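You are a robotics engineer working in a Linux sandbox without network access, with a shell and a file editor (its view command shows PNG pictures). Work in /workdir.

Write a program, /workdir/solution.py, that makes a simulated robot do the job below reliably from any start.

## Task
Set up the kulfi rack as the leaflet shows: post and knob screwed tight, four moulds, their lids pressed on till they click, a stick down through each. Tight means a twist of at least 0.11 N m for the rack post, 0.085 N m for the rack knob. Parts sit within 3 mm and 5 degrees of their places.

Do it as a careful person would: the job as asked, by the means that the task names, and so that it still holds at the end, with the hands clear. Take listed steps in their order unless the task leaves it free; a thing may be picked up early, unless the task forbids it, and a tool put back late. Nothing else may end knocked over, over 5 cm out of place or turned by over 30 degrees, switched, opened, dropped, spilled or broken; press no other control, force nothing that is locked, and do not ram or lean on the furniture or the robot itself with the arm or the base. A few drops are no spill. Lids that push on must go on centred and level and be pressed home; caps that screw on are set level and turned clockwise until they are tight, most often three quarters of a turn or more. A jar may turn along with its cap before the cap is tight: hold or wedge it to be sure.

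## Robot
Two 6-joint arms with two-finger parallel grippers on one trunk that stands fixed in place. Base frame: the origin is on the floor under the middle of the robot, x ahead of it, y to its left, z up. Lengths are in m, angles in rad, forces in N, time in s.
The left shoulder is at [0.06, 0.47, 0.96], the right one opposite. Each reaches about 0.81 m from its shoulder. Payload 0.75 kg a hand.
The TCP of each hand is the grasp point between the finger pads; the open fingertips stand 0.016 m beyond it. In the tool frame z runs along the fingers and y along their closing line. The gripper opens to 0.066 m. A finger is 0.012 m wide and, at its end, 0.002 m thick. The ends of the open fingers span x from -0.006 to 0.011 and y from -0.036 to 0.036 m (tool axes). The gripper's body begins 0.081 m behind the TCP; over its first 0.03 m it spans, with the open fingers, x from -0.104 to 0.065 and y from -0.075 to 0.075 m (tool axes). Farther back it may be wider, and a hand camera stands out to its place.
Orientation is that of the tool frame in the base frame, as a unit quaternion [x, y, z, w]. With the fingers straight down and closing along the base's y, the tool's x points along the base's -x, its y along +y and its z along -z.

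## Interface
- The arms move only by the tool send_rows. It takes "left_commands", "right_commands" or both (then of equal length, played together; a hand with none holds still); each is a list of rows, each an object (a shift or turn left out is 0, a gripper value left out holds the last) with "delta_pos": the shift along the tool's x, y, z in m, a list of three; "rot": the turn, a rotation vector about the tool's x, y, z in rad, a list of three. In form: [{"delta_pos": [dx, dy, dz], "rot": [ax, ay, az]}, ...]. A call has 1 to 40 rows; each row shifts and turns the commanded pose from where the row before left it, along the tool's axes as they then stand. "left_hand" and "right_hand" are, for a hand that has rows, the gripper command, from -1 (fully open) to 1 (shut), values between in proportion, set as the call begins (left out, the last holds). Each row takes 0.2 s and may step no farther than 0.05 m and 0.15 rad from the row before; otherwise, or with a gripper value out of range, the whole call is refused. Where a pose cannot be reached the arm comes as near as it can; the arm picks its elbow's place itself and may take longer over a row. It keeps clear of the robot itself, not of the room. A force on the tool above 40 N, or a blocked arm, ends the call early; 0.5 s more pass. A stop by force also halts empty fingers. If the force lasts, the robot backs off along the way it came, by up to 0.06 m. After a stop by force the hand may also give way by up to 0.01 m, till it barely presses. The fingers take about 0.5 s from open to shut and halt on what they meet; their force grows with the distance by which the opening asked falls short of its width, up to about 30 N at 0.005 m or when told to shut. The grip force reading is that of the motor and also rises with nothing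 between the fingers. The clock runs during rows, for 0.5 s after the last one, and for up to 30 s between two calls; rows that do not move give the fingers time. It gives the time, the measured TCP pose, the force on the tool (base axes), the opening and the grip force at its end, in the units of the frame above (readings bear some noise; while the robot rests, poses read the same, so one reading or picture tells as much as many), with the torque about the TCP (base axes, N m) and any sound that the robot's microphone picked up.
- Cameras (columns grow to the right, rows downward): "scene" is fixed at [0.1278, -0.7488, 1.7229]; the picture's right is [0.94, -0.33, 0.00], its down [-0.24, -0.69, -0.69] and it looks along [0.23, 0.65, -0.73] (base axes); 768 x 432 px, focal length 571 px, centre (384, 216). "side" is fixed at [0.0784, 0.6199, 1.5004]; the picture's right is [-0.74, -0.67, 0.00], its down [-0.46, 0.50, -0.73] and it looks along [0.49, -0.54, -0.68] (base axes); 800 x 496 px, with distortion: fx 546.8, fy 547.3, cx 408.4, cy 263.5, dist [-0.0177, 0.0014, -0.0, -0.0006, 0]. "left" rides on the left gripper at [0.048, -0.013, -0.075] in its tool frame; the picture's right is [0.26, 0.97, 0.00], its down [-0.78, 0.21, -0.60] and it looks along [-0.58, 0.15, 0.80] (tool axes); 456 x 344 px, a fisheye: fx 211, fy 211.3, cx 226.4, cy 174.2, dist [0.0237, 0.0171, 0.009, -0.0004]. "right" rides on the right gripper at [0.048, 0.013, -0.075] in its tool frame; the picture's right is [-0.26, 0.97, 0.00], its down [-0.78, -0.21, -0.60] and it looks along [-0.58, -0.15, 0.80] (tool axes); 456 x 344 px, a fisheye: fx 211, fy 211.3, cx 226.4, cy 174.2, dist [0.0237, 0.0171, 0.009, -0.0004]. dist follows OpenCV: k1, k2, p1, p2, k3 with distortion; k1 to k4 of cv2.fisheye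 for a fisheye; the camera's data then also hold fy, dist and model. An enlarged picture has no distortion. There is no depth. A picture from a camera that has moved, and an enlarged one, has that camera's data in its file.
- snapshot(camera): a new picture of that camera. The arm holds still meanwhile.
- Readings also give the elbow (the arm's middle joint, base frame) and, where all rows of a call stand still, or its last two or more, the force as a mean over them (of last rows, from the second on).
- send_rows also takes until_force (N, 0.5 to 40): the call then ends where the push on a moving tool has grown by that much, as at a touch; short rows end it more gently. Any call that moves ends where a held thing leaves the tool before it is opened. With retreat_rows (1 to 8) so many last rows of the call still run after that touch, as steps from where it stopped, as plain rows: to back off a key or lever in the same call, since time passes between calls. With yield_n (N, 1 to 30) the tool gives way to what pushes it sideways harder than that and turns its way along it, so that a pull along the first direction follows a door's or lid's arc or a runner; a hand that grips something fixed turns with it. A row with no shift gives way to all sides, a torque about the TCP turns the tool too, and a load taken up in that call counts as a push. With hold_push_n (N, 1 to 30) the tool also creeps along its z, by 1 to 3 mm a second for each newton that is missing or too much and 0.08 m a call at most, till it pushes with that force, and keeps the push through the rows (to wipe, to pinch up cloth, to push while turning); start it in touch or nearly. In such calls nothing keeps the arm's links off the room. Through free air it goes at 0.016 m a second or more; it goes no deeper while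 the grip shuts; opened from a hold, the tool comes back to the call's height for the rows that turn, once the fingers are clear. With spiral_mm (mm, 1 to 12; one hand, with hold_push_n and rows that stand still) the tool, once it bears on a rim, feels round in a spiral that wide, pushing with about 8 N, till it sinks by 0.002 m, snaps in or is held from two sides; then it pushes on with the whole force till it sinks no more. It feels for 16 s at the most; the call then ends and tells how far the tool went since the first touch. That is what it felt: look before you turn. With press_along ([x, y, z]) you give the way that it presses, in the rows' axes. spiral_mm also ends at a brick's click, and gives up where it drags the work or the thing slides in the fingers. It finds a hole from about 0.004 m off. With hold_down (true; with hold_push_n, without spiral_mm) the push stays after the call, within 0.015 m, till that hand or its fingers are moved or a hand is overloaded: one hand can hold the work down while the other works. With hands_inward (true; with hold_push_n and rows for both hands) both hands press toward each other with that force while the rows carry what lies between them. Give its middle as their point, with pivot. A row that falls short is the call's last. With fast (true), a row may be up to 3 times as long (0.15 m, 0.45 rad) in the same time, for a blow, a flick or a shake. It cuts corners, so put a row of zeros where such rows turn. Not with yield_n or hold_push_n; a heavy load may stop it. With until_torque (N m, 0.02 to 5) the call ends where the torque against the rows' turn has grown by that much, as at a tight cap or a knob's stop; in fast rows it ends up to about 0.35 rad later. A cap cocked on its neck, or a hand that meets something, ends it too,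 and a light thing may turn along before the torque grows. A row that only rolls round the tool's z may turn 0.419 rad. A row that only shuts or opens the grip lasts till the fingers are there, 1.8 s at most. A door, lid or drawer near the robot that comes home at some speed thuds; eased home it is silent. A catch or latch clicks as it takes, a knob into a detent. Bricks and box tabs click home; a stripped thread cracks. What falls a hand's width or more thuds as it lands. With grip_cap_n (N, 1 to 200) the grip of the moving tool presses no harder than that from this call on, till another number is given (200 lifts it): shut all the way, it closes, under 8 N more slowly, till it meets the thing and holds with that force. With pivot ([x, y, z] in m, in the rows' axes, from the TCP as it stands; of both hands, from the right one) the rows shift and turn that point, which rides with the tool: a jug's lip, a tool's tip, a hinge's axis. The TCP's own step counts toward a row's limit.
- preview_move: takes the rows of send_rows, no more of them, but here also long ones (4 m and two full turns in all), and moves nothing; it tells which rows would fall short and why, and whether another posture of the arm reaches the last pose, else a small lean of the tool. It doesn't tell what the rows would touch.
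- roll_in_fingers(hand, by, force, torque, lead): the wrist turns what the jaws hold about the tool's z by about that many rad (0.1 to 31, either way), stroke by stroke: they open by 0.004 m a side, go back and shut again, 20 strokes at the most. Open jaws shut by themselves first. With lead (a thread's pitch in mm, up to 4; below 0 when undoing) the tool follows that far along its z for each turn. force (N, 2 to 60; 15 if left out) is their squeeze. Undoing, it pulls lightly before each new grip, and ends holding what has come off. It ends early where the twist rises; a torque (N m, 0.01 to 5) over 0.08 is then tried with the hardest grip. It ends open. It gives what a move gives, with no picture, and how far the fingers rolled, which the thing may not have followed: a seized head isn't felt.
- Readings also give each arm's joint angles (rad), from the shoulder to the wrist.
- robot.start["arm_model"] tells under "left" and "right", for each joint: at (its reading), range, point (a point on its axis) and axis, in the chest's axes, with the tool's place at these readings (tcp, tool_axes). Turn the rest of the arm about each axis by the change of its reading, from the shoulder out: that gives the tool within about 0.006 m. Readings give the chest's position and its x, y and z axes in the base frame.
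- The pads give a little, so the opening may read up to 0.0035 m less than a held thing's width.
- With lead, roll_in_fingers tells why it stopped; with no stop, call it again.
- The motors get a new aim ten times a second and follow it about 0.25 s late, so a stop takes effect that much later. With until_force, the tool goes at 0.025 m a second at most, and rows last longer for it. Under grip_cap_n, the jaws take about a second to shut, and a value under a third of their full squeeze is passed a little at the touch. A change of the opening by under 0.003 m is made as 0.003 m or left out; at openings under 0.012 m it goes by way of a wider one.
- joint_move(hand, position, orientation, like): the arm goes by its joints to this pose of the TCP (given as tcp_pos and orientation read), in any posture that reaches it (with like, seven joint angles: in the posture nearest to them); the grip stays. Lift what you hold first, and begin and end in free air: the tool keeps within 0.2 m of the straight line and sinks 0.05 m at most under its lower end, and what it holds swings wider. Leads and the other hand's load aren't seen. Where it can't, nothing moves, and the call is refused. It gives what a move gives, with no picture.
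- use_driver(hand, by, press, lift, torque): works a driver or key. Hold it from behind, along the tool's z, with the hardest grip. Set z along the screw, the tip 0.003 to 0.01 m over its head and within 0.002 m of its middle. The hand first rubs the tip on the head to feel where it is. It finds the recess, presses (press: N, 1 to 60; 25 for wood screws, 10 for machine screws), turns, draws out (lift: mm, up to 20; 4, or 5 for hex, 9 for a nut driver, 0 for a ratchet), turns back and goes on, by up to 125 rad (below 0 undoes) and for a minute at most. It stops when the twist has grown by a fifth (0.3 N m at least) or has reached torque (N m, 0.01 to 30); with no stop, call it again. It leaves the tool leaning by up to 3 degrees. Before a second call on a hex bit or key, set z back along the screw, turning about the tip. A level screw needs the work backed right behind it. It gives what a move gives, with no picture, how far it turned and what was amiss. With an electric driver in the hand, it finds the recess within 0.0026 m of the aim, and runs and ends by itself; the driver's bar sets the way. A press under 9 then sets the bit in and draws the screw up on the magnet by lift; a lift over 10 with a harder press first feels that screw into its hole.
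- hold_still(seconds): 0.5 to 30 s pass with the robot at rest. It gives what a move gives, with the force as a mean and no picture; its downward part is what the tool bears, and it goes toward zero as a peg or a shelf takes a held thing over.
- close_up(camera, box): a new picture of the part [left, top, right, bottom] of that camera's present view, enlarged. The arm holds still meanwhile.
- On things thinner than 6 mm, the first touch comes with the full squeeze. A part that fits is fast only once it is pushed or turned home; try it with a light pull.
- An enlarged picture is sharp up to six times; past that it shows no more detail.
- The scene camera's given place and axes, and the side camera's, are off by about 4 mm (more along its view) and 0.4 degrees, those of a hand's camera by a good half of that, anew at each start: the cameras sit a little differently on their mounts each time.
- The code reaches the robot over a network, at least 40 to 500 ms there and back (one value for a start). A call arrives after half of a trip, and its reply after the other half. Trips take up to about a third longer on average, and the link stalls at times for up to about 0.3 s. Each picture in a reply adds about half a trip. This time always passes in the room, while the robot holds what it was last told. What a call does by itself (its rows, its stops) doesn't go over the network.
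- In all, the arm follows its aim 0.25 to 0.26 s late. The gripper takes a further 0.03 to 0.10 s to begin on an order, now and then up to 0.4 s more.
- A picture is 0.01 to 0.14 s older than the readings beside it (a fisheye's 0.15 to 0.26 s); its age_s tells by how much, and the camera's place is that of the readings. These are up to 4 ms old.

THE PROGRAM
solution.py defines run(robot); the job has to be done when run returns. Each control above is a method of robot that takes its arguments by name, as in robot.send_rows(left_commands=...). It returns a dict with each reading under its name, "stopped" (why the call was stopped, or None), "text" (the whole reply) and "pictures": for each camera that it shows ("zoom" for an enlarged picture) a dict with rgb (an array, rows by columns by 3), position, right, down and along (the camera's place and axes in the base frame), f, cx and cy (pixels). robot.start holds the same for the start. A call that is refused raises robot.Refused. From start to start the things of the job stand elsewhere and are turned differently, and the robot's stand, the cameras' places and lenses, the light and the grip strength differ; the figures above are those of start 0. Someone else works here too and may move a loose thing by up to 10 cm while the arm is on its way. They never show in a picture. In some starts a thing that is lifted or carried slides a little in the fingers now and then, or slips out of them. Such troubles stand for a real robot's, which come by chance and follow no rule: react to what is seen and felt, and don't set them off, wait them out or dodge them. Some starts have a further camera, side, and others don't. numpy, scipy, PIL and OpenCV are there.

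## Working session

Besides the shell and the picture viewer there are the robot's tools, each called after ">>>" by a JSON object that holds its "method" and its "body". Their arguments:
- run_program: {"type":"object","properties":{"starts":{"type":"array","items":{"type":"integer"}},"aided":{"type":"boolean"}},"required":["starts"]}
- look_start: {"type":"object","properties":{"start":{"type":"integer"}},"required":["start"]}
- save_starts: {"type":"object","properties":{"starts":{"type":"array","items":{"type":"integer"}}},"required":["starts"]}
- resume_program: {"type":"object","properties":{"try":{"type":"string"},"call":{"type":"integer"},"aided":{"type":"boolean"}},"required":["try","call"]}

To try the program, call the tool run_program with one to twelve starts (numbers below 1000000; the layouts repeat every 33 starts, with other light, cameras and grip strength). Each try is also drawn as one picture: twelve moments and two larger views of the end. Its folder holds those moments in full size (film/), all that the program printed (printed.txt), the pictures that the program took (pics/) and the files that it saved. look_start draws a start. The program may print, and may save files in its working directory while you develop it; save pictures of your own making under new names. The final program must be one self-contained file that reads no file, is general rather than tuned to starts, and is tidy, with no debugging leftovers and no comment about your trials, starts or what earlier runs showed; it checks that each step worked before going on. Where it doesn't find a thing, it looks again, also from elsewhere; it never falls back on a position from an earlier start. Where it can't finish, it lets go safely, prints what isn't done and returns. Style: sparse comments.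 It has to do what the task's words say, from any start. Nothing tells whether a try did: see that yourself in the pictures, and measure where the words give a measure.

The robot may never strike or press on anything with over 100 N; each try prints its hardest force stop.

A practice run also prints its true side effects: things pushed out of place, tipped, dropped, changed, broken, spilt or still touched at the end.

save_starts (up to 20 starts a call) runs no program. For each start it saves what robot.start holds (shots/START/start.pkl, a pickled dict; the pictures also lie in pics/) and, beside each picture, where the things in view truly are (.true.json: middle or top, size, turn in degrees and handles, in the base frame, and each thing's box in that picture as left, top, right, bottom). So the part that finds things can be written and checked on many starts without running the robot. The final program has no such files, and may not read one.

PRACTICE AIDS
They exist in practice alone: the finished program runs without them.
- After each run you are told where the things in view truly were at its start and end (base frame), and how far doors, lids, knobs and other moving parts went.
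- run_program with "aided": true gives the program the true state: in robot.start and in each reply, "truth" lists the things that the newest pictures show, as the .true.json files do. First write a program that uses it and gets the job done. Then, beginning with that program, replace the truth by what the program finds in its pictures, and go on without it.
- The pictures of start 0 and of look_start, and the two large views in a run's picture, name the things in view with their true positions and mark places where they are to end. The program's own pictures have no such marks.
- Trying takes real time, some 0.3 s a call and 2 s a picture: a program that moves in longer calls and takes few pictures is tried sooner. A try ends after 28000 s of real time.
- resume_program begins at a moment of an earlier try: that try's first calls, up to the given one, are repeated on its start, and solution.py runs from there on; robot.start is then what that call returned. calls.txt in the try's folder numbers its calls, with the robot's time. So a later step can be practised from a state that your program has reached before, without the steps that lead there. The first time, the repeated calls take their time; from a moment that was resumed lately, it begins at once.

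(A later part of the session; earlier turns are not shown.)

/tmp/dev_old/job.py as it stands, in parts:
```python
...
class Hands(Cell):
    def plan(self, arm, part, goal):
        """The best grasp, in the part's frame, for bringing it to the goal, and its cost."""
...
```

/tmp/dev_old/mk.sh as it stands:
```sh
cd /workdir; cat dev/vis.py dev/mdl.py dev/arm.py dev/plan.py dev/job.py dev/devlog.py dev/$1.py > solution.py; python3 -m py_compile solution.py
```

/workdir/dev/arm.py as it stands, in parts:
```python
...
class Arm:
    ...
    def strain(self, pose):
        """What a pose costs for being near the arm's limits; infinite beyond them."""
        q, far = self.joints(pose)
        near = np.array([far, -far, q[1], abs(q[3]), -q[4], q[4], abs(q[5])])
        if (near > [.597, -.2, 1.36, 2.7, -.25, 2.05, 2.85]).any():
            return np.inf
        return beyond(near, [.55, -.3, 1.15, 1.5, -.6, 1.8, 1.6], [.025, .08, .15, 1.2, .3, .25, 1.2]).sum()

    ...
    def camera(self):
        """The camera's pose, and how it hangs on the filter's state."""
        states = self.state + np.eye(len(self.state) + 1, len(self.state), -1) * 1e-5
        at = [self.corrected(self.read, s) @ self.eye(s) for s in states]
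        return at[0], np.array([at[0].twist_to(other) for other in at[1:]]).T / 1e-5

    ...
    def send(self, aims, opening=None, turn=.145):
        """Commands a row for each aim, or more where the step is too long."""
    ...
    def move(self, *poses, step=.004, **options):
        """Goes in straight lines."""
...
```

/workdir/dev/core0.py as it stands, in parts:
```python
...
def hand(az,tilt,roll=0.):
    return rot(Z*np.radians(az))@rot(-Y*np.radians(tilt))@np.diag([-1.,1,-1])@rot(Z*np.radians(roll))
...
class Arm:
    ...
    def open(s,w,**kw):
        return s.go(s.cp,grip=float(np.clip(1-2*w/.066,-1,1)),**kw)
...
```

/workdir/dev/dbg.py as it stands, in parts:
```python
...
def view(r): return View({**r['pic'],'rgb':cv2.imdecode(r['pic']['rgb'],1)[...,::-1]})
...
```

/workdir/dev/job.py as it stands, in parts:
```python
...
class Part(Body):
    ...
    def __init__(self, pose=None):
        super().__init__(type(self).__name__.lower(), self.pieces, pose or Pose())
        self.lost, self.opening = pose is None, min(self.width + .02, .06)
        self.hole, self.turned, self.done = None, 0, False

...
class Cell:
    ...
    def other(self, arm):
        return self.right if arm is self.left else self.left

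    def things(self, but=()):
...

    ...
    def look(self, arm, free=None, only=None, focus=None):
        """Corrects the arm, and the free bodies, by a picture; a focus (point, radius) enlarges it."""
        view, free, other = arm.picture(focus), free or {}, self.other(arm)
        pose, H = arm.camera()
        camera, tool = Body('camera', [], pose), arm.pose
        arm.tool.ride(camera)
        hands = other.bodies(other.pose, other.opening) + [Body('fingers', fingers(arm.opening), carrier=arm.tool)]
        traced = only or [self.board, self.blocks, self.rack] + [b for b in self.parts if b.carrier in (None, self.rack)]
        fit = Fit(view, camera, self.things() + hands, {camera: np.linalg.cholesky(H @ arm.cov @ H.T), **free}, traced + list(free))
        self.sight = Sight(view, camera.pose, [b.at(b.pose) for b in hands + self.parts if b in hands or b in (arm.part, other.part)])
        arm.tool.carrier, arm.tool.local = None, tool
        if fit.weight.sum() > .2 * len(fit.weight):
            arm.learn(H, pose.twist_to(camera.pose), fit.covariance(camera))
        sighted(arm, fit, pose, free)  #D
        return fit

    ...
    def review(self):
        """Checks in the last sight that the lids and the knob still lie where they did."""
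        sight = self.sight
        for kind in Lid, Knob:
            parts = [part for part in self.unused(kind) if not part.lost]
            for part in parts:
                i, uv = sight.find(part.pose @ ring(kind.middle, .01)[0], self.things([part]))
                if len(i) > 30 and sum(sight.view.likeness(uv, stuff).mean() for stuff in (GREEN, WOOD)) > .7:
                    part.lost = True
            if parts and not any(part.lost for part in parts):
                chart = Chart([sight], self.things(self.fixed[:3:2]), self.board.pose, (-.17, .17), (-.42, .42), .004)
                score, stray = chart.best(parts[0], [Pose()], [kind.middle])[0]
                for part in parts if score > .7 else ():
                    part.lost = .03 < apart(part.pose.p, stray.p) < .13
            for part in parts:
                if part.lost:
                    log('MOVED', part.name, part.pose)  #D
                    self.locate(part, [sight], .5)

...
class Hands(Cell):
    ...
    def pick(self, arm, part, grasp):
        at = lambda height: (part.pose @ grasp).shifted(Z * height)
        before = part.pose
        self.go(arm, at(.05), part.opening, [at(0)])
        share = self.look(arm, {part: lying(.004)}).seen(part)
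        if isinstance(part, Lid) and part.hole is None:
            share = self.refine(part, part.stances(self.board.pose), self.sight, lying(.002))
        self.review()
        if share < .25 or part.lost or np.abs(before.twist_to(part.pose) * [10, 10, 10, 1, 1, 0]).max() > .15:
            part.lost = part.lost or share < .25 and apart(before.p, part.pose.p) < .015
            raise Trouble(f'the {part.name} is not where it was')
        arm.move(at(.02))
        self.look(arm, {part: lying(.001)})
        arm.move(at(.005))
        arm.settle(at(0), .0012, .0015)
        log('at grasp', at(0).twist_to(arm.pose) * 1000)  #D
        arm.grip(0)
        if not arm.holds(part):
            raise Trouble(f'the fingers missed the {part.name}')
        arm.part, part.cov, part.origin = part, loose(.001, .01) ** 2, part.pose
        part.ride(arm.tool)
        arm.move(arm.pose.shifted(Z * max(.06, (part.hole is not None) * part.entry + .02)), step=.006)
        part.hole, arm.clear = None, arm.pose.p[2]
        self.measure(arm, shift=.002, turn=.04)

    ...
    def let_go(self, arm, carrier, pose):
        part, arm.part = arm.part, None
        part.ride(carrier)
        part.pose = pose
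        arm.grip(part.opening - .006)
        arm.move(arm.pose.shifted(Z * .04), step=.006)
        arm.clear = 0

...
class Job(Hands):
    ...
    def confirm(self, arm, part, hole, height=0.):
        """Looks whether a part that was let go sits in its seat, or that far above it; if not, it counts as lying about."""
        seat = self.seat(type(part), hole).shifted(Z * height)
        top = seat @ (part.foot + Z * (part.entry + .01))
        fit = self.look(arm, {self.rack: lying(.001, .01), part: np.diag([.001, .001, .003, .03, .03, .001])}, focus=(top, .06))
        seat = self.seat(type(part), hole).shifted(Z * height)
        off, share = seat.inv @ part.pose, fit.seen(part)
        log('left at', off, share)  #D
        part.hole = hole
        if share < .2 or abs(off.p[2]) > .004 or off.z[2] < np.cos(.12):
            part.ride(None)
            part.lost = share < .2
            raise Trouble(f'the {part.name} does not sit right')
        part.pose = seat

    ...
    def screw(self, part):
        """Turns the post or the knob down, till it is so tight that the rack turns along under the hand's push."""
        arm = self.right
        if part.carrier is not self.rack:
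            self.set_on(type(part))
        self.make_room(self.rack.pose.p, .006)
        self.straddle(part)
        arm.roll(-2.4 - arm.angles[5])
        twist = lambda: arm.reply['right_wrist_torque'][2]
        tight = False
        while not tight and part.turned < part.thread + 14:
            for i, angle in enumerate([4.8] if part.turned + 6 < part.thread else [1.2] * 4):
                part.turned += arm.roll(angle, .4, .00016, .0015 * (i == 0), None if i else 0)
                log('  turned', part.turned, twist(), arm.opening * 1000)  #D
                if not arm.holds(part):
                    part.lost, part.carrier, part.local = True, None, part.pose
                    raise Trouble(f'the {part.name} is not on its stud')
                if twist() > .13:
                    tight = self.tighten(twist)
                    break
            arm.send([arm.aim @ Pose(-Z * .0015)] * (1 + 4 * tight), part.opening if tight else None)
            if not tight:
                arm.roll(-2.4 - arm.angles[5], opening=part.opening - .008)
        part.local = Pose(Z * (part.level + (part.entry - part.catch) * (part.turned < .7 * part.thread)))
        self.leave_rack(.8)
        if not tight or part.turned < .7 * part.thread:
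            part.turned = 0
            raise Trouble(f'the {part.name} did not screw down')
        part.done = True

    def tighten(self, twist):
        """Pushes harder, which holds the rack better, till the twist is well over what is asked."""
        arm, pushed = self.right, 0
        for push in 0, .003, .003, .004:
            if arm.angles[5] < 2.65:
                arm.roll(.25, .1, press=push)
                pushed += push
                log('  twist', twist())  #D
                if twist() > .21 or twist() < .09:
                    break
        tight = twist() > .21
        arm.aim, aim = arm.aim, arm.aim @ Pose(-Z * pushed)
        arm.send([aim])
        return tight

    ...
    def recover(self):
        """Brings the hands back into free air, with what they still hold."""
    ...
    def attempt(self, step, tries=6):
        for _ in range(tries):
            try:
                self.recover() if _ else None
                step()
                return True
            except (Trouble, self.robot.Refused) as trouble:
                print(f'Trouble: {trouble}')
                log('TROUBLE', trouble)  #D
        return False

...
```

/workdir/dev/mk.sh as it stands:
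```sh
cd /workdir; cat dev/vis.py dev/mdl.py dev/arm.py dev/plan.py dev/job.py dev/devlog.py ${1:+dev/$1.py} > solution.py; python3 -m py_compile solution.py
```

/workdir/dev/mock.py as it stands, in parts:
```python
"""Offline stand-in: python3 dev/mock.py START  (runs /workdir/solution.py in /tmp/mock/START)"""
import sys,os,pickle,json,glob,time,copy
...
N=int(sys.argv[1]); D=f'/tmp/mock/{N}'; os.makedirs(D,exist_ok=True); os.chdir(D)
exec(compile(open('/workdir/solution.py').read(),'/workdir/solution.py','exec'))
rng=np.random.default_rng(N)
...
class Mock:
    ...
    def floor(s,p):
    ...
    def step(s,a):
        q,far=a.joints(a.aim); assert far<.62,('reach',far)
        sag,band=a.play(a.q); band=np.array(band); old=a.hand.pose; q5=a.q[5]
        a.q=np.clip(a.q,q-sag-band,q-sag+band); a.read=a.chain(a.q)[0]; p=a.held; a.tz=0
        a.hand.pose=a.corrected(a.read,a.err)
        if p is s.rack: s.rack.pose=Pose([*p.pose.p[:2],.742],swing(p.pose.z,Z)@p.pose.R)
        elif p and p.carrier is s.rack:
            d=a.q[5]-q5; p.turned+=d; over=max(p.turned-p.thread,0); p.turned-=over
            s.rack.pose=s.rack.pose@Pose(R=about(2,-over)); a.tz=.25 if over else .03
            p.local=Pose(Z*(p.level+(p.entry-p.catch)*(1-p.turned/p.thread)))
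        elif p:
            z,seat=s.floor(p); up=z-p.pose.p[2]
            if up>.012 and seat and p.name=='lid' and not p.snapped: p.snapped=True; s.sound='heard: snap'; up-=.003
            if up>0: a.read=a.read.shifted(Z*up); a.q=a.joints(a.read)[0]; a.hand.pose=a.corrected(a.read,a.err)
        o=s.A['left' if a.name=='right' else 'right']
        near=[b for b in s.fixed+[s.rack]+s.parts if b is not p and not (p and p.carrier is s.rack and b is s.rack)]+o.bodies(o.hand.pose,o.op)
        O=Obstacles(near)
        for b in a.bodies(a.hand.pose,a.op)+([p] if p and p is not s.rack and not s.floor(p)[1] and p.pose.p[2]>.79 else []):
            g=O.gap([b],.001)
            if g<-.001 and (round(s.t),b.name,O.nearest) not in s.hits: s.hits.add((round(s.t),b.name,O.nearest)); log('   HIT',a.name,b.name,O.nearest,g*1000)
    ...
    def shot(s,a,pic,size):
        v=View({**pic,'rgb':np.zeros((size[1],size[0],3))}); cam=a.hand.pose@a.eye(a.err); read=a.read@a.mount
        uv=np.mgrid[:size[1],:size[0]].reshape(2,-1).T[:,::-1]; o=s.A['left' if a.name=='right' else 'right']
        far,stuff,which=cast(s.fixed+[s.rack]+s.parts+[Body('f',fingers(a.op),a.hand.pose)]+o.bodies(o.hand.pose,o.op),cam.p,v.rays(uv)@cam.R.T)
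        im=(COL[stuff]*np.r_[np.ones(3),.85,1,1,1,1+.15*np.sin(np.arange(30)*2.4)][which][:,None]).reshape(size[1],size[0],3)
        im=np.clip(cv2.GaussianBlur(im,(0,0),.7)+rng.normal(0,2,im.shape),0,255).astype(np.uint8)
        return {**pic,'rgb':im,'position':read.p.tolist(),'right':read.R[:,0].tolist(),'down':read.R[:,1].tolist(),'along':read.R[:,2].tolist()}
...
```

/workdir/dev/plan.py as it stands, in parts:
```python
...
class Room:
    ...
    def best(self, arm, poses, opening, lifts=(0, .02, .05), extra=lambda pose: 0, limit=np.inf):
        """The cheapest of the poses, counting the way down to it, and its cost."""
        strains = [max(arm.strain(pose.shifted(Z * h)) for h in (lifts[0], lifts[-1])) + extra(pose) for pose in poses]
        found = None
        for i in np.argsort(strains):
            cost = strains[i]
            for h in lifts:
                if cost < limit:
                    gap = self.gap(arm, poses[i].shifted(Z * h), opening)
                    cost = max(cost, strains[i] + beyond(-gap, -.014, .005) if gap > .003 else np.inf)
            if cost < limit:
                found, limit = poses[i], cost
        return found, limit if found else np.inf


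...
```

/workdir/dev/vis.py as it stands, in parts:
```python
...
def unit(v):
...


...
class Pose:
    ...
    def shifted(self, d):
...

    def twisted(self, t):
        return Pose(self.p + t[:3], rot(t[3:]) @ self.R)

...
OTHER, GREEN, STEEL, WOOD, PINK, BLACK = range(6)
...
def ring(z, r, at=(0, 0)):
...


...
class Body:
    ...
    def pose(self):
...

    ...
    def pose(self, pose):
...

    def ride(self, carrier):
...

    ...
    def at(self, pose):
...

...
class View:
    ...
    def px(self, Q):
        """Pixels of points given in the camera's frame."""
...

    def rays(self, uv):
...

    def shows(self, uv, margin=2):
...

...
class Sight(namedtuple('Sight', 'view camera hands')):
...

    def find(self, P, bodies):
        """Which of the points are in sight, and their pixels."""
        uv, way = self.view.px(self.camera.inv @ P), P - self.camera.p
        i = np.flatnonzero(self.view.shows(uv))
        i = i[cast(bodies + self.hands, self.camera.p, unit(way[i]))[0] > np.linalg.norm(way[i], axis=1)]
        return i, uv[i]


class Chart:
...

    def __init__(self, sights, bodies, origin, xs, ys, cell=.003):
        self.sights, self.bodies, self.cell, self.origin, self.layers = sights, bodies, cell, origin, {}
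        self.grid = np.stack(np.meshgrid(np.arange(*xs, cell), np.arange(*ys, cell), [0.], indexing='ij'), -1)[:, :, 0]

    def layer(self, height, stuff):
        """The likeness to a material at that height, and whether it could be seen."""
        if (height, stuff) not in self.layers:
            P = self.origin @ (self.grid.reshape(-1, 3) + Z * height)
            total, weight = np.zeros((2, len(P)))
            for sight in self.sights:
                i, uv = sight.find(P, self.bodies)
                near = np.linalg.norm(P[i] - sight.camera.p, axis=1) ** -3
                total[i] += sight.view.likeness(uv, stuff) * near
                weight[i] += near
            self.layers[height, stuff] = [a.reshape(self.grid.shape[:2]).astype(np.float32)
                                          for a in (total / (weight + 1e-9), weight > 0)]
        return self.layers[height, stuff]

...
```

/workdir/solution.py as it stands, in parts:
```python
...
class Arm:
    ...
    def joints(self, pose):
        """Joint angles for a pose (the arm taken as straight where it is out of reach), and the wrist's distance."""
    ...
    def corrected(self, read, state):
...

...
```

```bash
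cd /workdir; grep -v '^ \. ' /tmp/mock/12/log.txt | grep -v 'go miss' | cut -c1-170 | awk '/TROUBLE/{print; exit} {print}' | tail -130
```

```text
  refine lid <[591.5 -107.2 742.0] z[0.0 -0.0 1.0]> (0.67)
## bringing the rack within reach t 20 cpu 5
spot [343.1 -104.6 742] (0.641 0.462)
pic 9 r  [0.5 0.5 -0.3] [0 0 0] 782 0.59 (rack <[468.0 -114.8 742.0] z[-0.0 -0.0 1.0]> 480 0.48)
pic 10 r  [0 0.2 0] [0 0 0] 766 0.58
pic 11 r  [0.1 0.8 -0.3] [0 0 0] 783 0.63 (rack <[342.9 -104.0 742.0] z[-0.0 -0.0 1.0]> 478 0.51)
## the post t 44 cpu 7
plan Post left 0.201 ((0.4 l) (0.2 r))
pic 12 r  [0.2 0 0.1] [0 -0.1 0] 671 0.73 (post <[303.4 85.4 742.0] z[-0.0 -0.0 1.0]> 84 0.6)
pic 13 r  [0.1 0.1 0] [0 0 0] 628 0.74 (post <[303.5 85.5 742.0] z[0.0 -0.0 1.0]> 101 0.61)
at grasp [-0.084 0.037 0 0.005 0.005 0.149]
   GRASP post [2.52 -0.11 3.18]
pic 14 r  [0.1 -0.2 0] [0 0 0] 607 0.73 (post <[303.6 85.4 801.9] z[-0.014 0.022 1.0]> 113 0.61)
watch left 2 False
pic 15 l  [-0.3 0.5 -0.2] [0.1 0.1 0] 672 0.62
pic 16 r  [-0.2 0.2 -0.1] [0 0 0] 945 0.65 (post <[342.8 -103.9 881.6] z[-0.002 0.001 1.0]> 110 0.36)
watch left 6.98e-06 True
pic 17 r  [0 0.1 0] [0 0 0] 380 0.57 (post <[342.9 -103.8 865.2] z[-0.004 0.001 1.0]> 109 0.32)
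pic 18 l zoom [0 0 -0.1] [0 0 0] 465 0.66 (post <[342.6 -103.8 865.1] z[-0.0 0.0 1.0]> 64 0.42)
over [-0.2 0.2 18.1] [0 0 1]
pic 19 r  [-0.1 0.1 0.1] [0 0 0] 375 0.56 (post <[342.8 -103.9 858.1] z[0.0 0.0 1.0]> 110 0.29)
pic 20 r  [0 0 0] [0 0 0] 376 0.55 (post <[343.4 -104.0 858.2] z[-0.008 0.002 1.0]> 112 0.28)
pic 21 r  [0 0 0] [0 0 0] 376 0.55 (post <[343.4 -103.9 858.2] z[-0.007 0.0 1.0]> 112 0.29)
pic 22 l zoom [0 0 0] [0 0 0] 479 0.64 (post <[342.9 -103.8 858.1] z[0.001 -0.001 1.0]> 78 0.34)
over [0 0.2 11.1] [0.001 -0.001 1]
over [0.02 0 3.02] [0.001 -0.001 1]
pic 23 r  [0 0 -0.1] [0 0 0] 391 0.56 (post <[343.0 -104.2 843.2] z[-0.001 0.001 1.0]> 111 0.23)
pic 24 r  [0 0 0] [0 0 0] 391 0.56 (post <[343.4 -104.1 843.2] z[-0.007 0.001 1.0]> 111 0.23)
pic 25 r  [0 0 0] [0 0 0] 391 0.55 (post <[344.2 -104.3 843.2] z[-0.016 0.002 1.0]> 111 0.23)
pic 26 l zoom [0 0 0] [0 0 0] 485 0.63 (post <[342.9 -104.1 843.2] z[0.001 0.0 1.0]> 106 0.26)
enter [0.01 -0.18 -3.72] [0.001 0 1]
   RELEASE post True 0.0259
pic 27 l zoom [0 -0.2 0] [0 0 0] 1192 0.67 (rack <[342.9 -104.2 742.0] z[-0.0 0.0 1.0]> 706 0.64) (post <[342.9 -104.2 843.1] z[0.0 -0.0 1.0]> 171 0.45)
left at <[-0.0 -0.0 -0.0] z[0.0 -0.0 1.0]> 0.452
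pic 28 r  [0 -0.2 0.1] [0 0 0] 945 0.64 (rack <[343.0 -104.2 742.0] z[-0.0 0.0 1.0]> 226 0.62)
pic 29 r  [-0.1 0.1 -0.1] [0 0 0] 931 0.57
   GRASP post [-0.19 0.31 2.85]
  turned 4.8 0.03 20.8
   GRASP post [-0.08 0.23 1.59]
  turned 9.59 0.03 20.8
   GRASP post [-0.07 0.19 1.68]
  turned 14.4 0.03 20.8
   GRASP post [-0.06 0.16 1.78]
  turned 19.2 0.03 20.8
   GRASP post [-0.05 0.12 1.87]
  turned 20.4 0.03 20.8
  turned 21.6 0.03 20.8
  turned 22.8 0.03 20.8
  turned 24 0.03 20.8
   GRASP post [-0.04 0.08 1.97]
  turned 25.2 0.25 20.8
  twist 0.25
pic 30 r  [-0.1 -0.2 0] [0 0 0] 330 0.79
  refine rack <[342.9 -104.2 742.0] z[-0.0 0.001 1.0]> (0.05 0.46 0.46 0.46 0.05 0.05 0.05 0.05 0.05)
pic 31 r  [0 -0.2 0.1] [0 0 0] 945 0.58 (rack <[342.9 -104.3 742.0] z[0.0 0.001 1.0]> 376 0.47)
## the knob t 169 cpu 18
plan Knob left 0.115 ((1.1 l))
pic 32 l  [-1.2 0.6 -1] [0.1 0.2 0] 263 0.8 (knob <[279.8 267.6 742.0] z[-0.0 0.0 1.0]> 71 0.87)
pic 33 l  [0 0 -0.1] [0 0 0] 192 0.83 (knob <[279.7 267.5 742.0] z[-0.0 0.0 1.0]> 84 0.84)
at grasp [0.02 0.001 -0.001 0.051 -0.077 0.013]
   GRASP knob [2.5 0.1 7.9]
pic 34 l  [-0.1 -0.1 -0.1] [0 0 0] 289 0.77 (knob <[279.8 267.5 801.9] z[-0.005 0.001 1.0]> 49 0.76)
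watch right 2 False
pic 35 r  [-0.1 0.4 -0.2] [0 -0.1 -0.1] 480 0.62
pic 36 l  [-0.1 0.1 0.5] [0 0.1 0] 525 0.71 (knob <[342.6 -104.4 983.4] z[-0.001 -0.0 1.0]> 63 0.8)
watch right 0 True
pic 37 l  [0 0 -0.1] [0 0 0] 150 0.57 (knob <[342.8 -104.3 965.5] z[-0.001 -0.001 1.0]> 67 0.82)
pic 38 r zoom [0 -0.2 0.2] [0 0 0] 211 0.68 (knob <[342.8 -104.4 965.4] z[-0.003 0.001 1.0]> 64 0.73)
over [-0.1 -0.2 17.7] [-0.003 0.001 1]
pic 39 l  [0 -0.1 -0.1] [0 0 0] 158 0.55 (knob <[342.8 -104.3 958.7] z[-0.003 0.001 1.0]> 67 0.82)
pic 40 r zoom [0 0 0] [0 0 0] 226 0.7 (knob <[342.7 -104.2 958.7] z[-0.004 -0.0 1.0]> 79 0.78)
over [-0.2 0 11] [-0.004 0 1]
over [-0.16 -0.04 2.97] [-0.004 0 1]
pic 41 l  [0 0.1 -0.1] [0 0 0] 156 0.54 (knob <[342.8 -104.2 945.1] z[-0.002 -0.0 1.0]> 67 0.83)
pic 42 r zoom [0 0 0] [0 0 0] 204 0.76 (knob <[342.8 -104.2 945.1] z[-0.004 -0.001 1.0]> 94 0.82)
enter [-0.08 -0.02 -2.58] [-0.004 -0.001 1]
   RELEASE knob True -0.00393
pic 43 r zoom [-0.2 0.1 0] [0 0 0] 869 0.72 (rack <[342.9 -104.3 742.0] z[-0.0 -0.0 1.0]> 101 0.61) (knob <[342.9 -104.1 945.1] z[-0.001 -0.0 1.0]> 129 0.81)
left at <[-0.0 0.2 -0.1] z[-0.0 -0.0 1.0]> 0.808
pic 44 r  [-0.1 -0.1 0] [0 0 0] 988 0.65 (rack <[342.9 -104.3 742.0] z[0.0 -0.0 1.0]> 290 0.46)
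pic 45 r  [0 0 -0.1] [0 0 0] 978 0.63
   GRASP knob [-0.3 0.3 8]
  turned 4.8 0.03 34.8
   GRASP knob [-0.15 0.12 6.62]
  turned 9.59 0.03 34.8
   GRASP knob [-0.13 0.1 6.66]
  turned 14.4 0.03 34.8
   GRASP knob [-0.1 0.07 6.7]
  turned 19.2 0.03 34.8
   GRASP knob [-0.08 0.05 6.75]
  turned 24 0.03 34.8
   GRASP knob [-0.06 0.02 6.79]
  turned 28.8 0.03 34.8
   GRASP knob [-0.04 -0.01 6.83]
  turned 33.6 0.03 34.8
   GRASP knob [-0.01 -0.03 6.87]
  turned 34.8 0.03 34.8
  turned 36 0.03 34.8
  turned 37.2 0.03 34.8
  turned 38.4 0.25 34.8
  twist 0.25
pic 46 r  [-0.2 0.1 -0.1] [0 0 0] 435 0.76
  refine rack <[342.9 -104.1 742.0] z[-0.0 -0.001 1.0]> (0.47 0.47 0.47 0.05 0.06 0.07 0.06 0.08 0.47)
pic 47 r  [0.1 0 0.1] [0 0 0] 1013 0.65 (rack <[343.0 -104.1 742.0] z[-0.0 -0.0 1.0]> 306 0.47)
## mould 1 t 319 cpu 26
plan Mould left 0.987 ((2.5 l) (1.4 l) (4 r))
pic 48 l  [0.1 0.4 0] [0 0 0] 769 0.63 (mould <[470.4 260.1 775.0] z[1.0 -0.002 0.0]> 166 0.51)
MOVED lid <[392.5 -360.0 742.0] z[-0.0 -0.0 1.0]>
  found lid 0.775 <[433.4 -415.8 742.0] z[0.0 -0.0 1.0]>
  refine lid <[430.5 -415.7 742.0] z[-0.0 0.0 1.0]> (0.11)
  found lid 0.657 <[394.6 -325.7 742.0] z[0.0 -0.0 1.0]>
  refine lid <[396.6 -326.2 742.0] z[0.0 -0.0 1.0]> (0.14)
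pic 49 l  [-0.1 0 0] [0 0 0] 689 0.62 (mould <[470.4 260.1 774.9] z[1.0 -0.002 -0.0]> 180 0.49)
at grasp [0.006 -0.03 -0.005 0.009 -0.08 -0.015]
   GRASP mould [2.5 0 7.9]
pic 50 l  [0 0 0] [0 0 0] 758 0.62 (mould <[470.3 260.0 834.8] z[1.0 -0.012 -0.019]> 174 0.46)
pic 51 l  [0.2 -0.3 -0.1] [0 0 0] 468 0.58 (mould <[361.1 -36.9 956.6] z[0.001 0.011 1.0]> 149 0.36)
pic 52 l  [0 0 -0.1] [0 0 0] 233 0.45 (mould <[357.0 -51.3 939.4] z[0.001 0.011 1.0]> 154 0.35)
over [0.1 0.1 17.9] [0.001 0.011 1]
pic 53 l  [0 0 0.1] [0 0 0] 251 0.46 (mould <[357.0 -51.3 932.5] z[0.002 0.011 1.0]> 140 0.32)
over [0 0.1 11] [0.002 0.011 1]
over [0.02 0.03 2.99] [0.002 0.011 1]
pic 54 l  [-0.1 0.2 0.1] [0 0 0] 429 0.51 (mould <[356.9 -51.1 878.8] z[0.001 0.011 1.0]> 150 0.27)
pic 55 l  [0 0 0] [0 0 0] 432 0.5 (mould <[356.9 -51.1 878.8] z[0.001 0.011 1.0]> 152 0.27)
pic 56 l  [0 0 0] [0 0 0] 432 0.51 (mould <[356.9 -51.1 878.8] z[0.0 0.012 1.0]> 152 0.26)
foot 0.004 [0.1 1.01 3.99] [0.001 0.012 1]
   RELEASE mould True 4.06
pic 57 l zoom [0 0.1 0.1] [0 0 0] 1014 0.53 (rack <[342.9 -104.1 742.0] z[-0.0 -0.0 1.0]> 438 0.63) (mould <[356.8 -52.1 838.7] z[-0.003 -0.0 1.0]> 154 0.06)
left at <[-0.0 0.1 0.0] z[-0.001 -0.002 1.0]> 0.0568
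TROUBLE the mould does not sit right
```

```bash
cd /workdir; python3 - <<'EOF'
import re
p='dev/mock.py'; s=open(p).read()
s=s.replace("""        im=np.clip(cv2.Gauss""","""        P=(v.rays(uv)@cam.R.T*far[:,None]).reshape(size[1],size[0],3); n=unit(1e3*np.cross(1e3*np.gradient(P,axis=0),np.gradient(P,axis=1)))
        im*=np.where(stuff.reshape(size[::-1])==STEEL,.55+.6*abs(n@[.5,.3,.8]),.8+.25*abs(n[...,2]))[...,None]
        im=np.clip(cv2.Gauss""")
open(p,'w').write(s)
p='dev/vis.py'; s=open(p).read()
s=s.replace('''    def find(self, P, bodies):
        """Which of the points are in sight, and their pixels."""
        uv, way = self.view.px(self.camera.inv @ P), P - self.camera.p
        i = np.flatnonzero(self.view.shows(uv))
''','''    def find(self, P, bodies, steep=-1):
        """Which of the points are in sight, with the sine of the look down at them at least steep, and their pixels."""
        uv, way = self.view.px(self.camera.inv @ P), P - self.camera.p
        i = np.flatnonzero(self.view.shows(uv) & (unit(way) @ -Z > steep))
''')
s=s.replace("i, uv = sight.find(P, self.bodies)","i, uv = sight.find(P, self.bodies, self.steep)")
s=s.replace("def __init__(self, sights, bodies, origin, xs, ys, cell=.003):\n        self.sights, self.bodies, self.cell, self.origin, self.layers = sights, bodies, cell, origin, {}",
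 "def __init__(self, sights, bodies, origin, xs, ys, cell=.003, steep=.4):\n        self.sights, self.bodies, self.cell, self.origin, self.steep, self.layers = sights, bodies, cell, origin, steep, {}")
open(p,'w').write(s)
p='dev/job.py'; s=open(p).read()
s=s.replace("ring(kind.middle, .01)[0], self.things([part]))","ring(kind.middle, .01)[0], self.things([part]), .5)")
s=s.replace("(-.17, .17), (-.42, .42), .004)","(-.17, .17), (-.42, .42), .004, .5)")
open(p,'w').write(s)
EOF
sh dev/mk.sh; export OMP_NUM_THREADS=1 OPENBLAS_NUM_THREADS=1; for n in 12 9; do (timeout 570 python3 dev/mock.py $n 2>&1 | tail -12) & done; wait; grep -hE 'HIT|TROUBLE|##|MOVED|no way' /tmp/mock/12/log.txt | cut -c1-150 | head -50
```

```text
Trouble: the lid did not click
Trouble: the lid did not click
Trouble: the lid did not click
Trouble: the lid did not click
Trouble: the lid did not click
Trouble: the lid did not click
Not done: lid 1, lid 2, lid 3, lid 4, stick 1, stick 2, stick 3, stick 4
MOCK 12 placed 6 t 782 cpu 33 pics 128 hits 4
Trouble: the lid did not click
Trouble: the lid did not click
Trouble: the lid did not click
Trouble: the lid did not click
Trouble: the lid did not click
Trouble: the lid did not click
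Not done: lid 1, lid 2, lid 3, lid 4, stick 1, stick 2, stick 3, stick 4
MOCK 9 placed 6 t 889 cpu 39 pics 150 hits 17
## finding the parts t 3 cpu 0
## bringing the rack within reach t 20 cpu 5
## the post t 44 cpu 7
## the knob t 168 cpu 16
## mould 1 t 317 cpu 25
## mould 2 t 369 cpu 30
## mould 3 t 413 cpu 34
   HIT right tips mould -1.66
   HIT right tips mould -2.61
## mould 4 t 457 cpu 38
## spin 230
## lid 1 t 545 cpu 44
TROUBLE the lid did not click
TROUBLE the lid did not click
   HIT right lid mould -1.02
TROUBLE the lid did not click
   HIT right lid mould -1.02
TROUBLE the lid did not click
TROUBLE the lid did not click
TROUBLE the lid did not click
## end t 782 cpu 68
```

```bash
cd /workdir; grep -B6 -A2 'HIT right tips' /tmp/mock/12/log.txt | cut -c1-150 | head -24; grep -E 'HIT|##' /tmp/mock/9/log.txt | cut -c1-100 | head -40
```

```text
left at <[-0.2 0.4 0.1] z[-0.022 -0.012 1.0]> 0.541
## mould 3 t 413 cpu 34
plan Mould left 1.11 ((4 r))
 . 420 r send 25 open 0.060 [486.1 29.6 831] lag [-3 -4 -11] F [0 0 0] Tz 0 op 60 0 
  go miss [0 0 0 -1 1 0] q [0.7 1.15 0.81 0.84 0.81 0.21]
pic 60 r  [-0.5 -0.1 -0.7] [0.1 -0.2 0] 331 0.76 (mould <[469.6 35.0 774.9] z[1.0 -0.002 0.0]> 148 0.69)
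   HIT right tips mould -1.66
 . 423 r send 9 [485.3 29.4 800.5] lag [-4 -4 -11] F [0 0 0] Tz 0 op 60 0 
pic 61 r  [-0.1 -0.2 0.2] [0 0 0] 345 0.74 (mould <[470.0 35.4 774.6] z[1.0 -0.002 0.0]> 157 0.73)
   HIT right tips mould -2.61
 . 426 r send 5 [485.9 29.7 785.2] lag [-4 -4 -11] F [0 0 0] Tz 0 op 60 0 
 . 427 r send 3 [486 29.7 780.2] lag [-4 -4 -11] F [0 0 0] Tz 0 op 60 0 
## finding the parts t 3 cpu 0
## bringing the rack within reach t 26 cpu 8
## clear lid <[398.5 -43.0 742.0] z[0.0 0.0 1.0]> right <[403.6 -343.1 742.0] z[0.0 -0.0 1.0]> 0.623
## clear lid <[402.8 -232.5 742.0] z[0.0 -0.0 1.0]> right <[463.7 -423.1 742.0] z[0.0 -0.0 1.0]> 0.4
## the post t 117 cpu 15
## the knob t 245 cpu 24
## mould 1 t 398 cpu 32
## mould 2 t 442 cpu 36
## spin 90
## mould 3 t 507 cpu 42
## spin 90
## mould 4 t 572 cpu 48
## spin 265
   HIT right tips mould -1.1
   HIT right tips mould -2.71
## lid 1 t 650 cpu 53
   HIT right lid mould -1.02
   HIT right lid mould -1.2
   HIT right lid mould -1.02
   HIT right lid mould -1.07
   HIT right lid mould -1.21
   HIT right lid mould -1.04
   HIT right lid mould -1.04
   HIT right lid mould -1.02
   HIT right lid mould -1.07
   HIT right lid mould -1.29
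   HIT right lid mould -1.43
   HIT right lid mould -1.05
   HIT right lid mould -1.05
   HIT right lid mould -1.04
   HIT right lid mould -1.04
## end t 889 cpu 77
```

```bash
cd /workdir; python3 - <<'EOF'
def sub(p,*pairs):
    s=open(p).read()
    for a,b in pairs:
        assert s.count(a)==1,(p,a,s.count(a))
        s=s.replace(a,b)
    open(p,'w').write(s)
open('/workdir/dev/ed.py','w').write('''def sub(p,*pairs):
    p='/workdir/dev/'+p; s=open(p).read()
    for a,b in pairs:
        assert s.count(a)==1,(p,a,s.count(a))
        s=s.replace(a,b)
    open(p,'w').write(s)
''')
sub('dev/mock.py',("up>.012 and","up>.006 and"))
sub('dev/vis.py',('''    def twisted(self, t):
''','''    def lifted(self, height):
        """Raised across its y axis, so that open fingers come off what lies between them."""
        return self.shifted(unit(Z - self.R[:, 1] * self.R[2, 1]) * height)

    def twisted(self, t):
'''))
sub('dev/plan.py',("arm.strain(pose.shifted(Z * h))","arm.strain(pose.lifted(h))"),("poses[i].shifted(Z * h)","poses[i].lifted(h)"))
sub('dev/job.py',("at = lambda height: (part.pose @ grasp).shifted(Z * height)","at = lambda height: (part.pose @ grasp).lifted(height)"),
("arm.move(arm.pose.shifted(Z * .04), step=.006)","arm.move(arm.pose.lifted(.04), step=.006)"),
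("""        arm.aim, aim = arm.aim, arm.aim @ Pose(-Z * pushed)
        arm.send([aim])
""","""        arm.send([arm.aim @ Pose(-Z * pushed)])
"""),
("""                    part.lost, part.carrier, part.local = True, None, part.pose
""","""                    part.ride(None)
                    part.lost = True
"""),
("[b.at(b.pose) for b in hands + self.parts if b in hands or b in (arm.part, other.part)]","[b.at(b.pose) for b in hands + [arm.part, other.part] if b]"),
("""        for _ in range(tries):
            try:
                self.recover() if _ else None
""","""        for again in range(tries):
            try:
                if again:
                    self.recover()
"""),
("self.hole, self.turned, self.done = None, 0, False","self.hole, self.turned = None, 0"),
("        part.done = True\n",""),
)
EOF
sh dev/mk.sh; export OMP_NUM_THREADS=1 OPENBLAS_NUM_THREADS=1; for n in 12 9; do (timeout 570 python3 dev/mock.py $n 2>&1 | tail -12) & done; wait; grep -hE 'HIT|TROUBLE|##|MOVED|no way' /tmp/mock/9/log.txt | cut -c1-150 | tail -22
```

```text
Trouble: the lid does not sit right
Trouble: the lid does not sit right
Trouble: no way to take a lid
Trouble: no way to take a lid
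Trouble: no way to take a lid
Trouble: no way to take a lid
Not done: lid 1, lid 2, lid 3, lid 4, stick 1, stick 2, stick 3, stick 4
MOCK 9 placed 6 t 793 cpu 39 pics 128 hits 0
Trouble: the lid did not click
Trouble: the lid did not click
Trouble: the lid did not click
Trouble: the lid did not click
Trouble: the lid did not click
Trouble: the lid did not click
Not done: lid 3, lid 4, stick 1, stick 2, stick 3, stick 4
MOCK 12 placed 7 t 918 cpu 39 pics 152 hits 0
## finding the parts t 3 cpu 0
## bringing the rack within reach t 26 cpu 7
## clear lid <[398.5 -43.0 742.0] z[0.0 0.0 1.0]> right <[403.6 -343.1 742.0] z[0.0 -0.0 1.0]> 0.623
## clear lid <[402.8 -232.5 742.0] z[0.0 -0.0 1.0]> right <[463.7 -423.1 742.0] z[0.0 -0.0 1.0]> 0.425
## the post t 116 cpu 15
## the knob t 244 cpu 24
## mould 1 t 398 cpu 32
## mould 2 t 442 cpu 36
## spin 90
## mould 3 t 507 cpu 43
## spin 90
## mould 4 t 573 cpu 49
## spin 265
## lid 1 t 651 cpu 55
TROUBLE the lid does not sit right
TROUBLE the lid does not sit right
TROUBLE no way to take a lid
TROUBLE no way to take a lid
TROUBLE no way to take a lid
TROUBLE no way to take a lid
## end t 793 cpu 72
```

```bash
cd /workdir; awk '/## lid 1/{f=1} f{print} /TROUBLE/{exit}' /tmp/mock/9/log.txt | cut -c1-170 | tail -22; awk '/## lid 3/{f=1} f{print} /TROUBLE/{if(f)exit}' /tmp/mock/12/log.txt | cut -c1-170 | tail -12
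```

```text
pic 107 l zoom [0.8 -0.2 0.3] [0 -0.1 -0.1] 414 0.64 (lid <[490.1 -163.1 871.9] z[-0.015 0.0 1.0]> 109 0.65)
over [0.1 -1.2 19.4] [-0.015 0 1]
 . 688 r send 4 [490.4 -162.8 895.2] lag [0 -2 -5] F [0 0 0] Tz 0 op 13.4 30 
pic 108 r  [-0.1 -0.2 0.1] [0 -0.1 -0.1] 377 0.71 (lid <[490.2 -161.7 863.4] z[-0.013 -0.0 1.0]> 93 0.74)
pic 109 l zoom [-0.2 0 -0.1] [0 -0.1 0] 450 0.67 (lid <[490.0 -162.0 863.5] z[-0.015 0.0 1.0]> 138 0.72)
over [-0.1 -0.1 11] [-0.015 0 1]
 . 690 r send 3 [490.4 -162.7 887.2] lag [0 -1 -5] F [0 0 0] Tz 0 op 13.4 30 
over [-0.1 0.16 3.05] [-0.013 0 1]
 . 694 r send 12 [490.3 -162.7 876.5] lag [0 -1 -5] F [0 0 0] Tz 0 op 13.4 30 
pic 110 r  [-0.1 -0.4 0.1] [0 -0.1 0] 419 0.72 (lid <[490.2 -161.7 844.5] z[-0.01 -0.011 1.0]> 89 0.73)
pic 111 l zoom [-0.2 0 -0.1] [0 0 0] 350 0.7 (lid <[490.0 -161.8 844.6] z[-0.014 0.001 1.0]> 143 0.79)
enter [-0.1 0.1 -7.9] [-0.014 0.001 1]
 . 697 r send 5 [489.6 -164.1 873.6] lag [-1 -1 1] F [0 0 0] Tz 0 op 13.4 30 heard: snap
snap 12 [-1.06 -1.13 -0.02]
 . 699 r send 5 [489.2 -164.7 884.6] lag [-1 -1 13] F [0 0 0] Tz 0 op 13.4 30 
 . 700 r send 5 [489.4 -165.2 884.5] lag [0 -1 -5] F [0 0 0] Tz 0 op 13.4 30 
   RELEASE lid False 0.000296
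 . 702 r send 4 open 0.029 [489.4 -165.2 884.4] lag [0 -1 -5] F [0 0 0] Tz 0 op 28.6 0 
 . 704 r send 8 [488.9 -165.2 924.6] lag [-2 -2 -26] F [0 0 0] Tz 0 op 28.6 0 
pic 112 l zoom [-0.6 0.8 0.5] [0.1 0.1 0] 1273 0.54 (rack <[437.1 -151.3 741.1] z[-0.003 0.001 1.0]> 228 0.67) (lid <[489.8 -161.4 837.4] z[-0.0 0.005 1.0]> 104 0.17)
left at <[-0.1 0.3 -4.1] z[-0.002 0.004 1.0]> 0.173
TROUBLE the lid does not sit right
 . 700 r send 3 [367.3 -156.6 889.1] lag [-1 0 -3] F [0 0 0] Tz 0 op 13.4 30 
over [0.1 -0.09 2.94] [-0.001 0 1]
 . 703 r send 12 [367.2 -156.6 878.4] lag [-1 0 -3] F [0 0 0] Tz 0 op 13.4 30 
pic 112 r  [-0.2 -0.4 -0.1] [0.1 0 0] 412 0.66 (lid <[366.3 -153.8 845.9] z[0.013 -0.01 1.0]> 82 0.72)
pic 113 l zoom [0.1 0 0] [0 0 0] 157 0.63 (lid <[366.3 -153.1 845.1] z[-0.002 -0.0 1.0]> 72 0.65)
enter [0.2 -0.4 -7.7] [-0.002 0 1]
 . 706 r send 5 [366.1 -158.4 886.5] lag [-1 -1 12] F [0 0 0] Tz 0 op 13.4 30 
 . 708 r send 5 [363.2 -160.3 886.7] lag [-1 -1 21] F [0 0 0] Tz 0 op 13.4 30 
 . 709 r send 5 [361.6 -161.4 886.7] lag [-1 -1 26] F [0 0 0] Tz 0 op 13.4 30 
 . 711 r send 5 [359.9 -162.5 886.8] lag [-1 -1 31] F [0 0 0] Tz 0 op 13.4 30 
 . 713 r send 5 [358.6 -163.4 886.9] lag [-1 -1 35] F [0 0 0] Tz 0 op 13.4 30 
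TROUBLE the lid did not click
```

```bash
cd /workdir; python3 - <<'EOF'
import sys; sys.path.insert(0,'dev'); from ed import sub
sub('mock.py',("""            z,seat=s.floor(p); up=z-p.pose.p[2]
""","""            if p.name=='lid' and getattr(p,'eng',None) and p.pose.p[2]<p.eng.p[2]+p.entry:
                a.read=a.read.shifted((p.eng.p-p.pose.p)*[1,1,0]); a.q=a.joints(a.read)[0]; a.hand.pose=a.corrected(a.read,a.err)
            z,seat=s.floor(p); up=z-p.pose.p[2]; p.eng=seat if seat and p.pose.p[2]<seat.p[2]+p.entry else None
"""))
EOF
cp solution.py /tmp/sol_mock.py; sed -i "s#open('/workdir/solution.py').read(),'/workdir/solution.py'#open('/tmp/sol_mock.py').read(),'/tmp/sol_mock.py'#" dev/mock.py
cat > dev/mockall.sh <<'EOF'
export OMP_NUM_THREADS=1 OPENBLAS_NUM_THREADS=1; cp /workdir/solution.py /tmp/sol_mock.py; mkdir -p /tmp/mock
echo "$@" | tr ' ' '\n' | xargs -P2 -I{} sh -c 'timeout 1200 python3 /workdir/dev/mock.py {} > /tmp/mock/{}.out 2>&1'
EOF
nohup sh dev/mockall.sh $(seq 0 32) >/dev/null 2>&1 &
```

```text
(no output)
```

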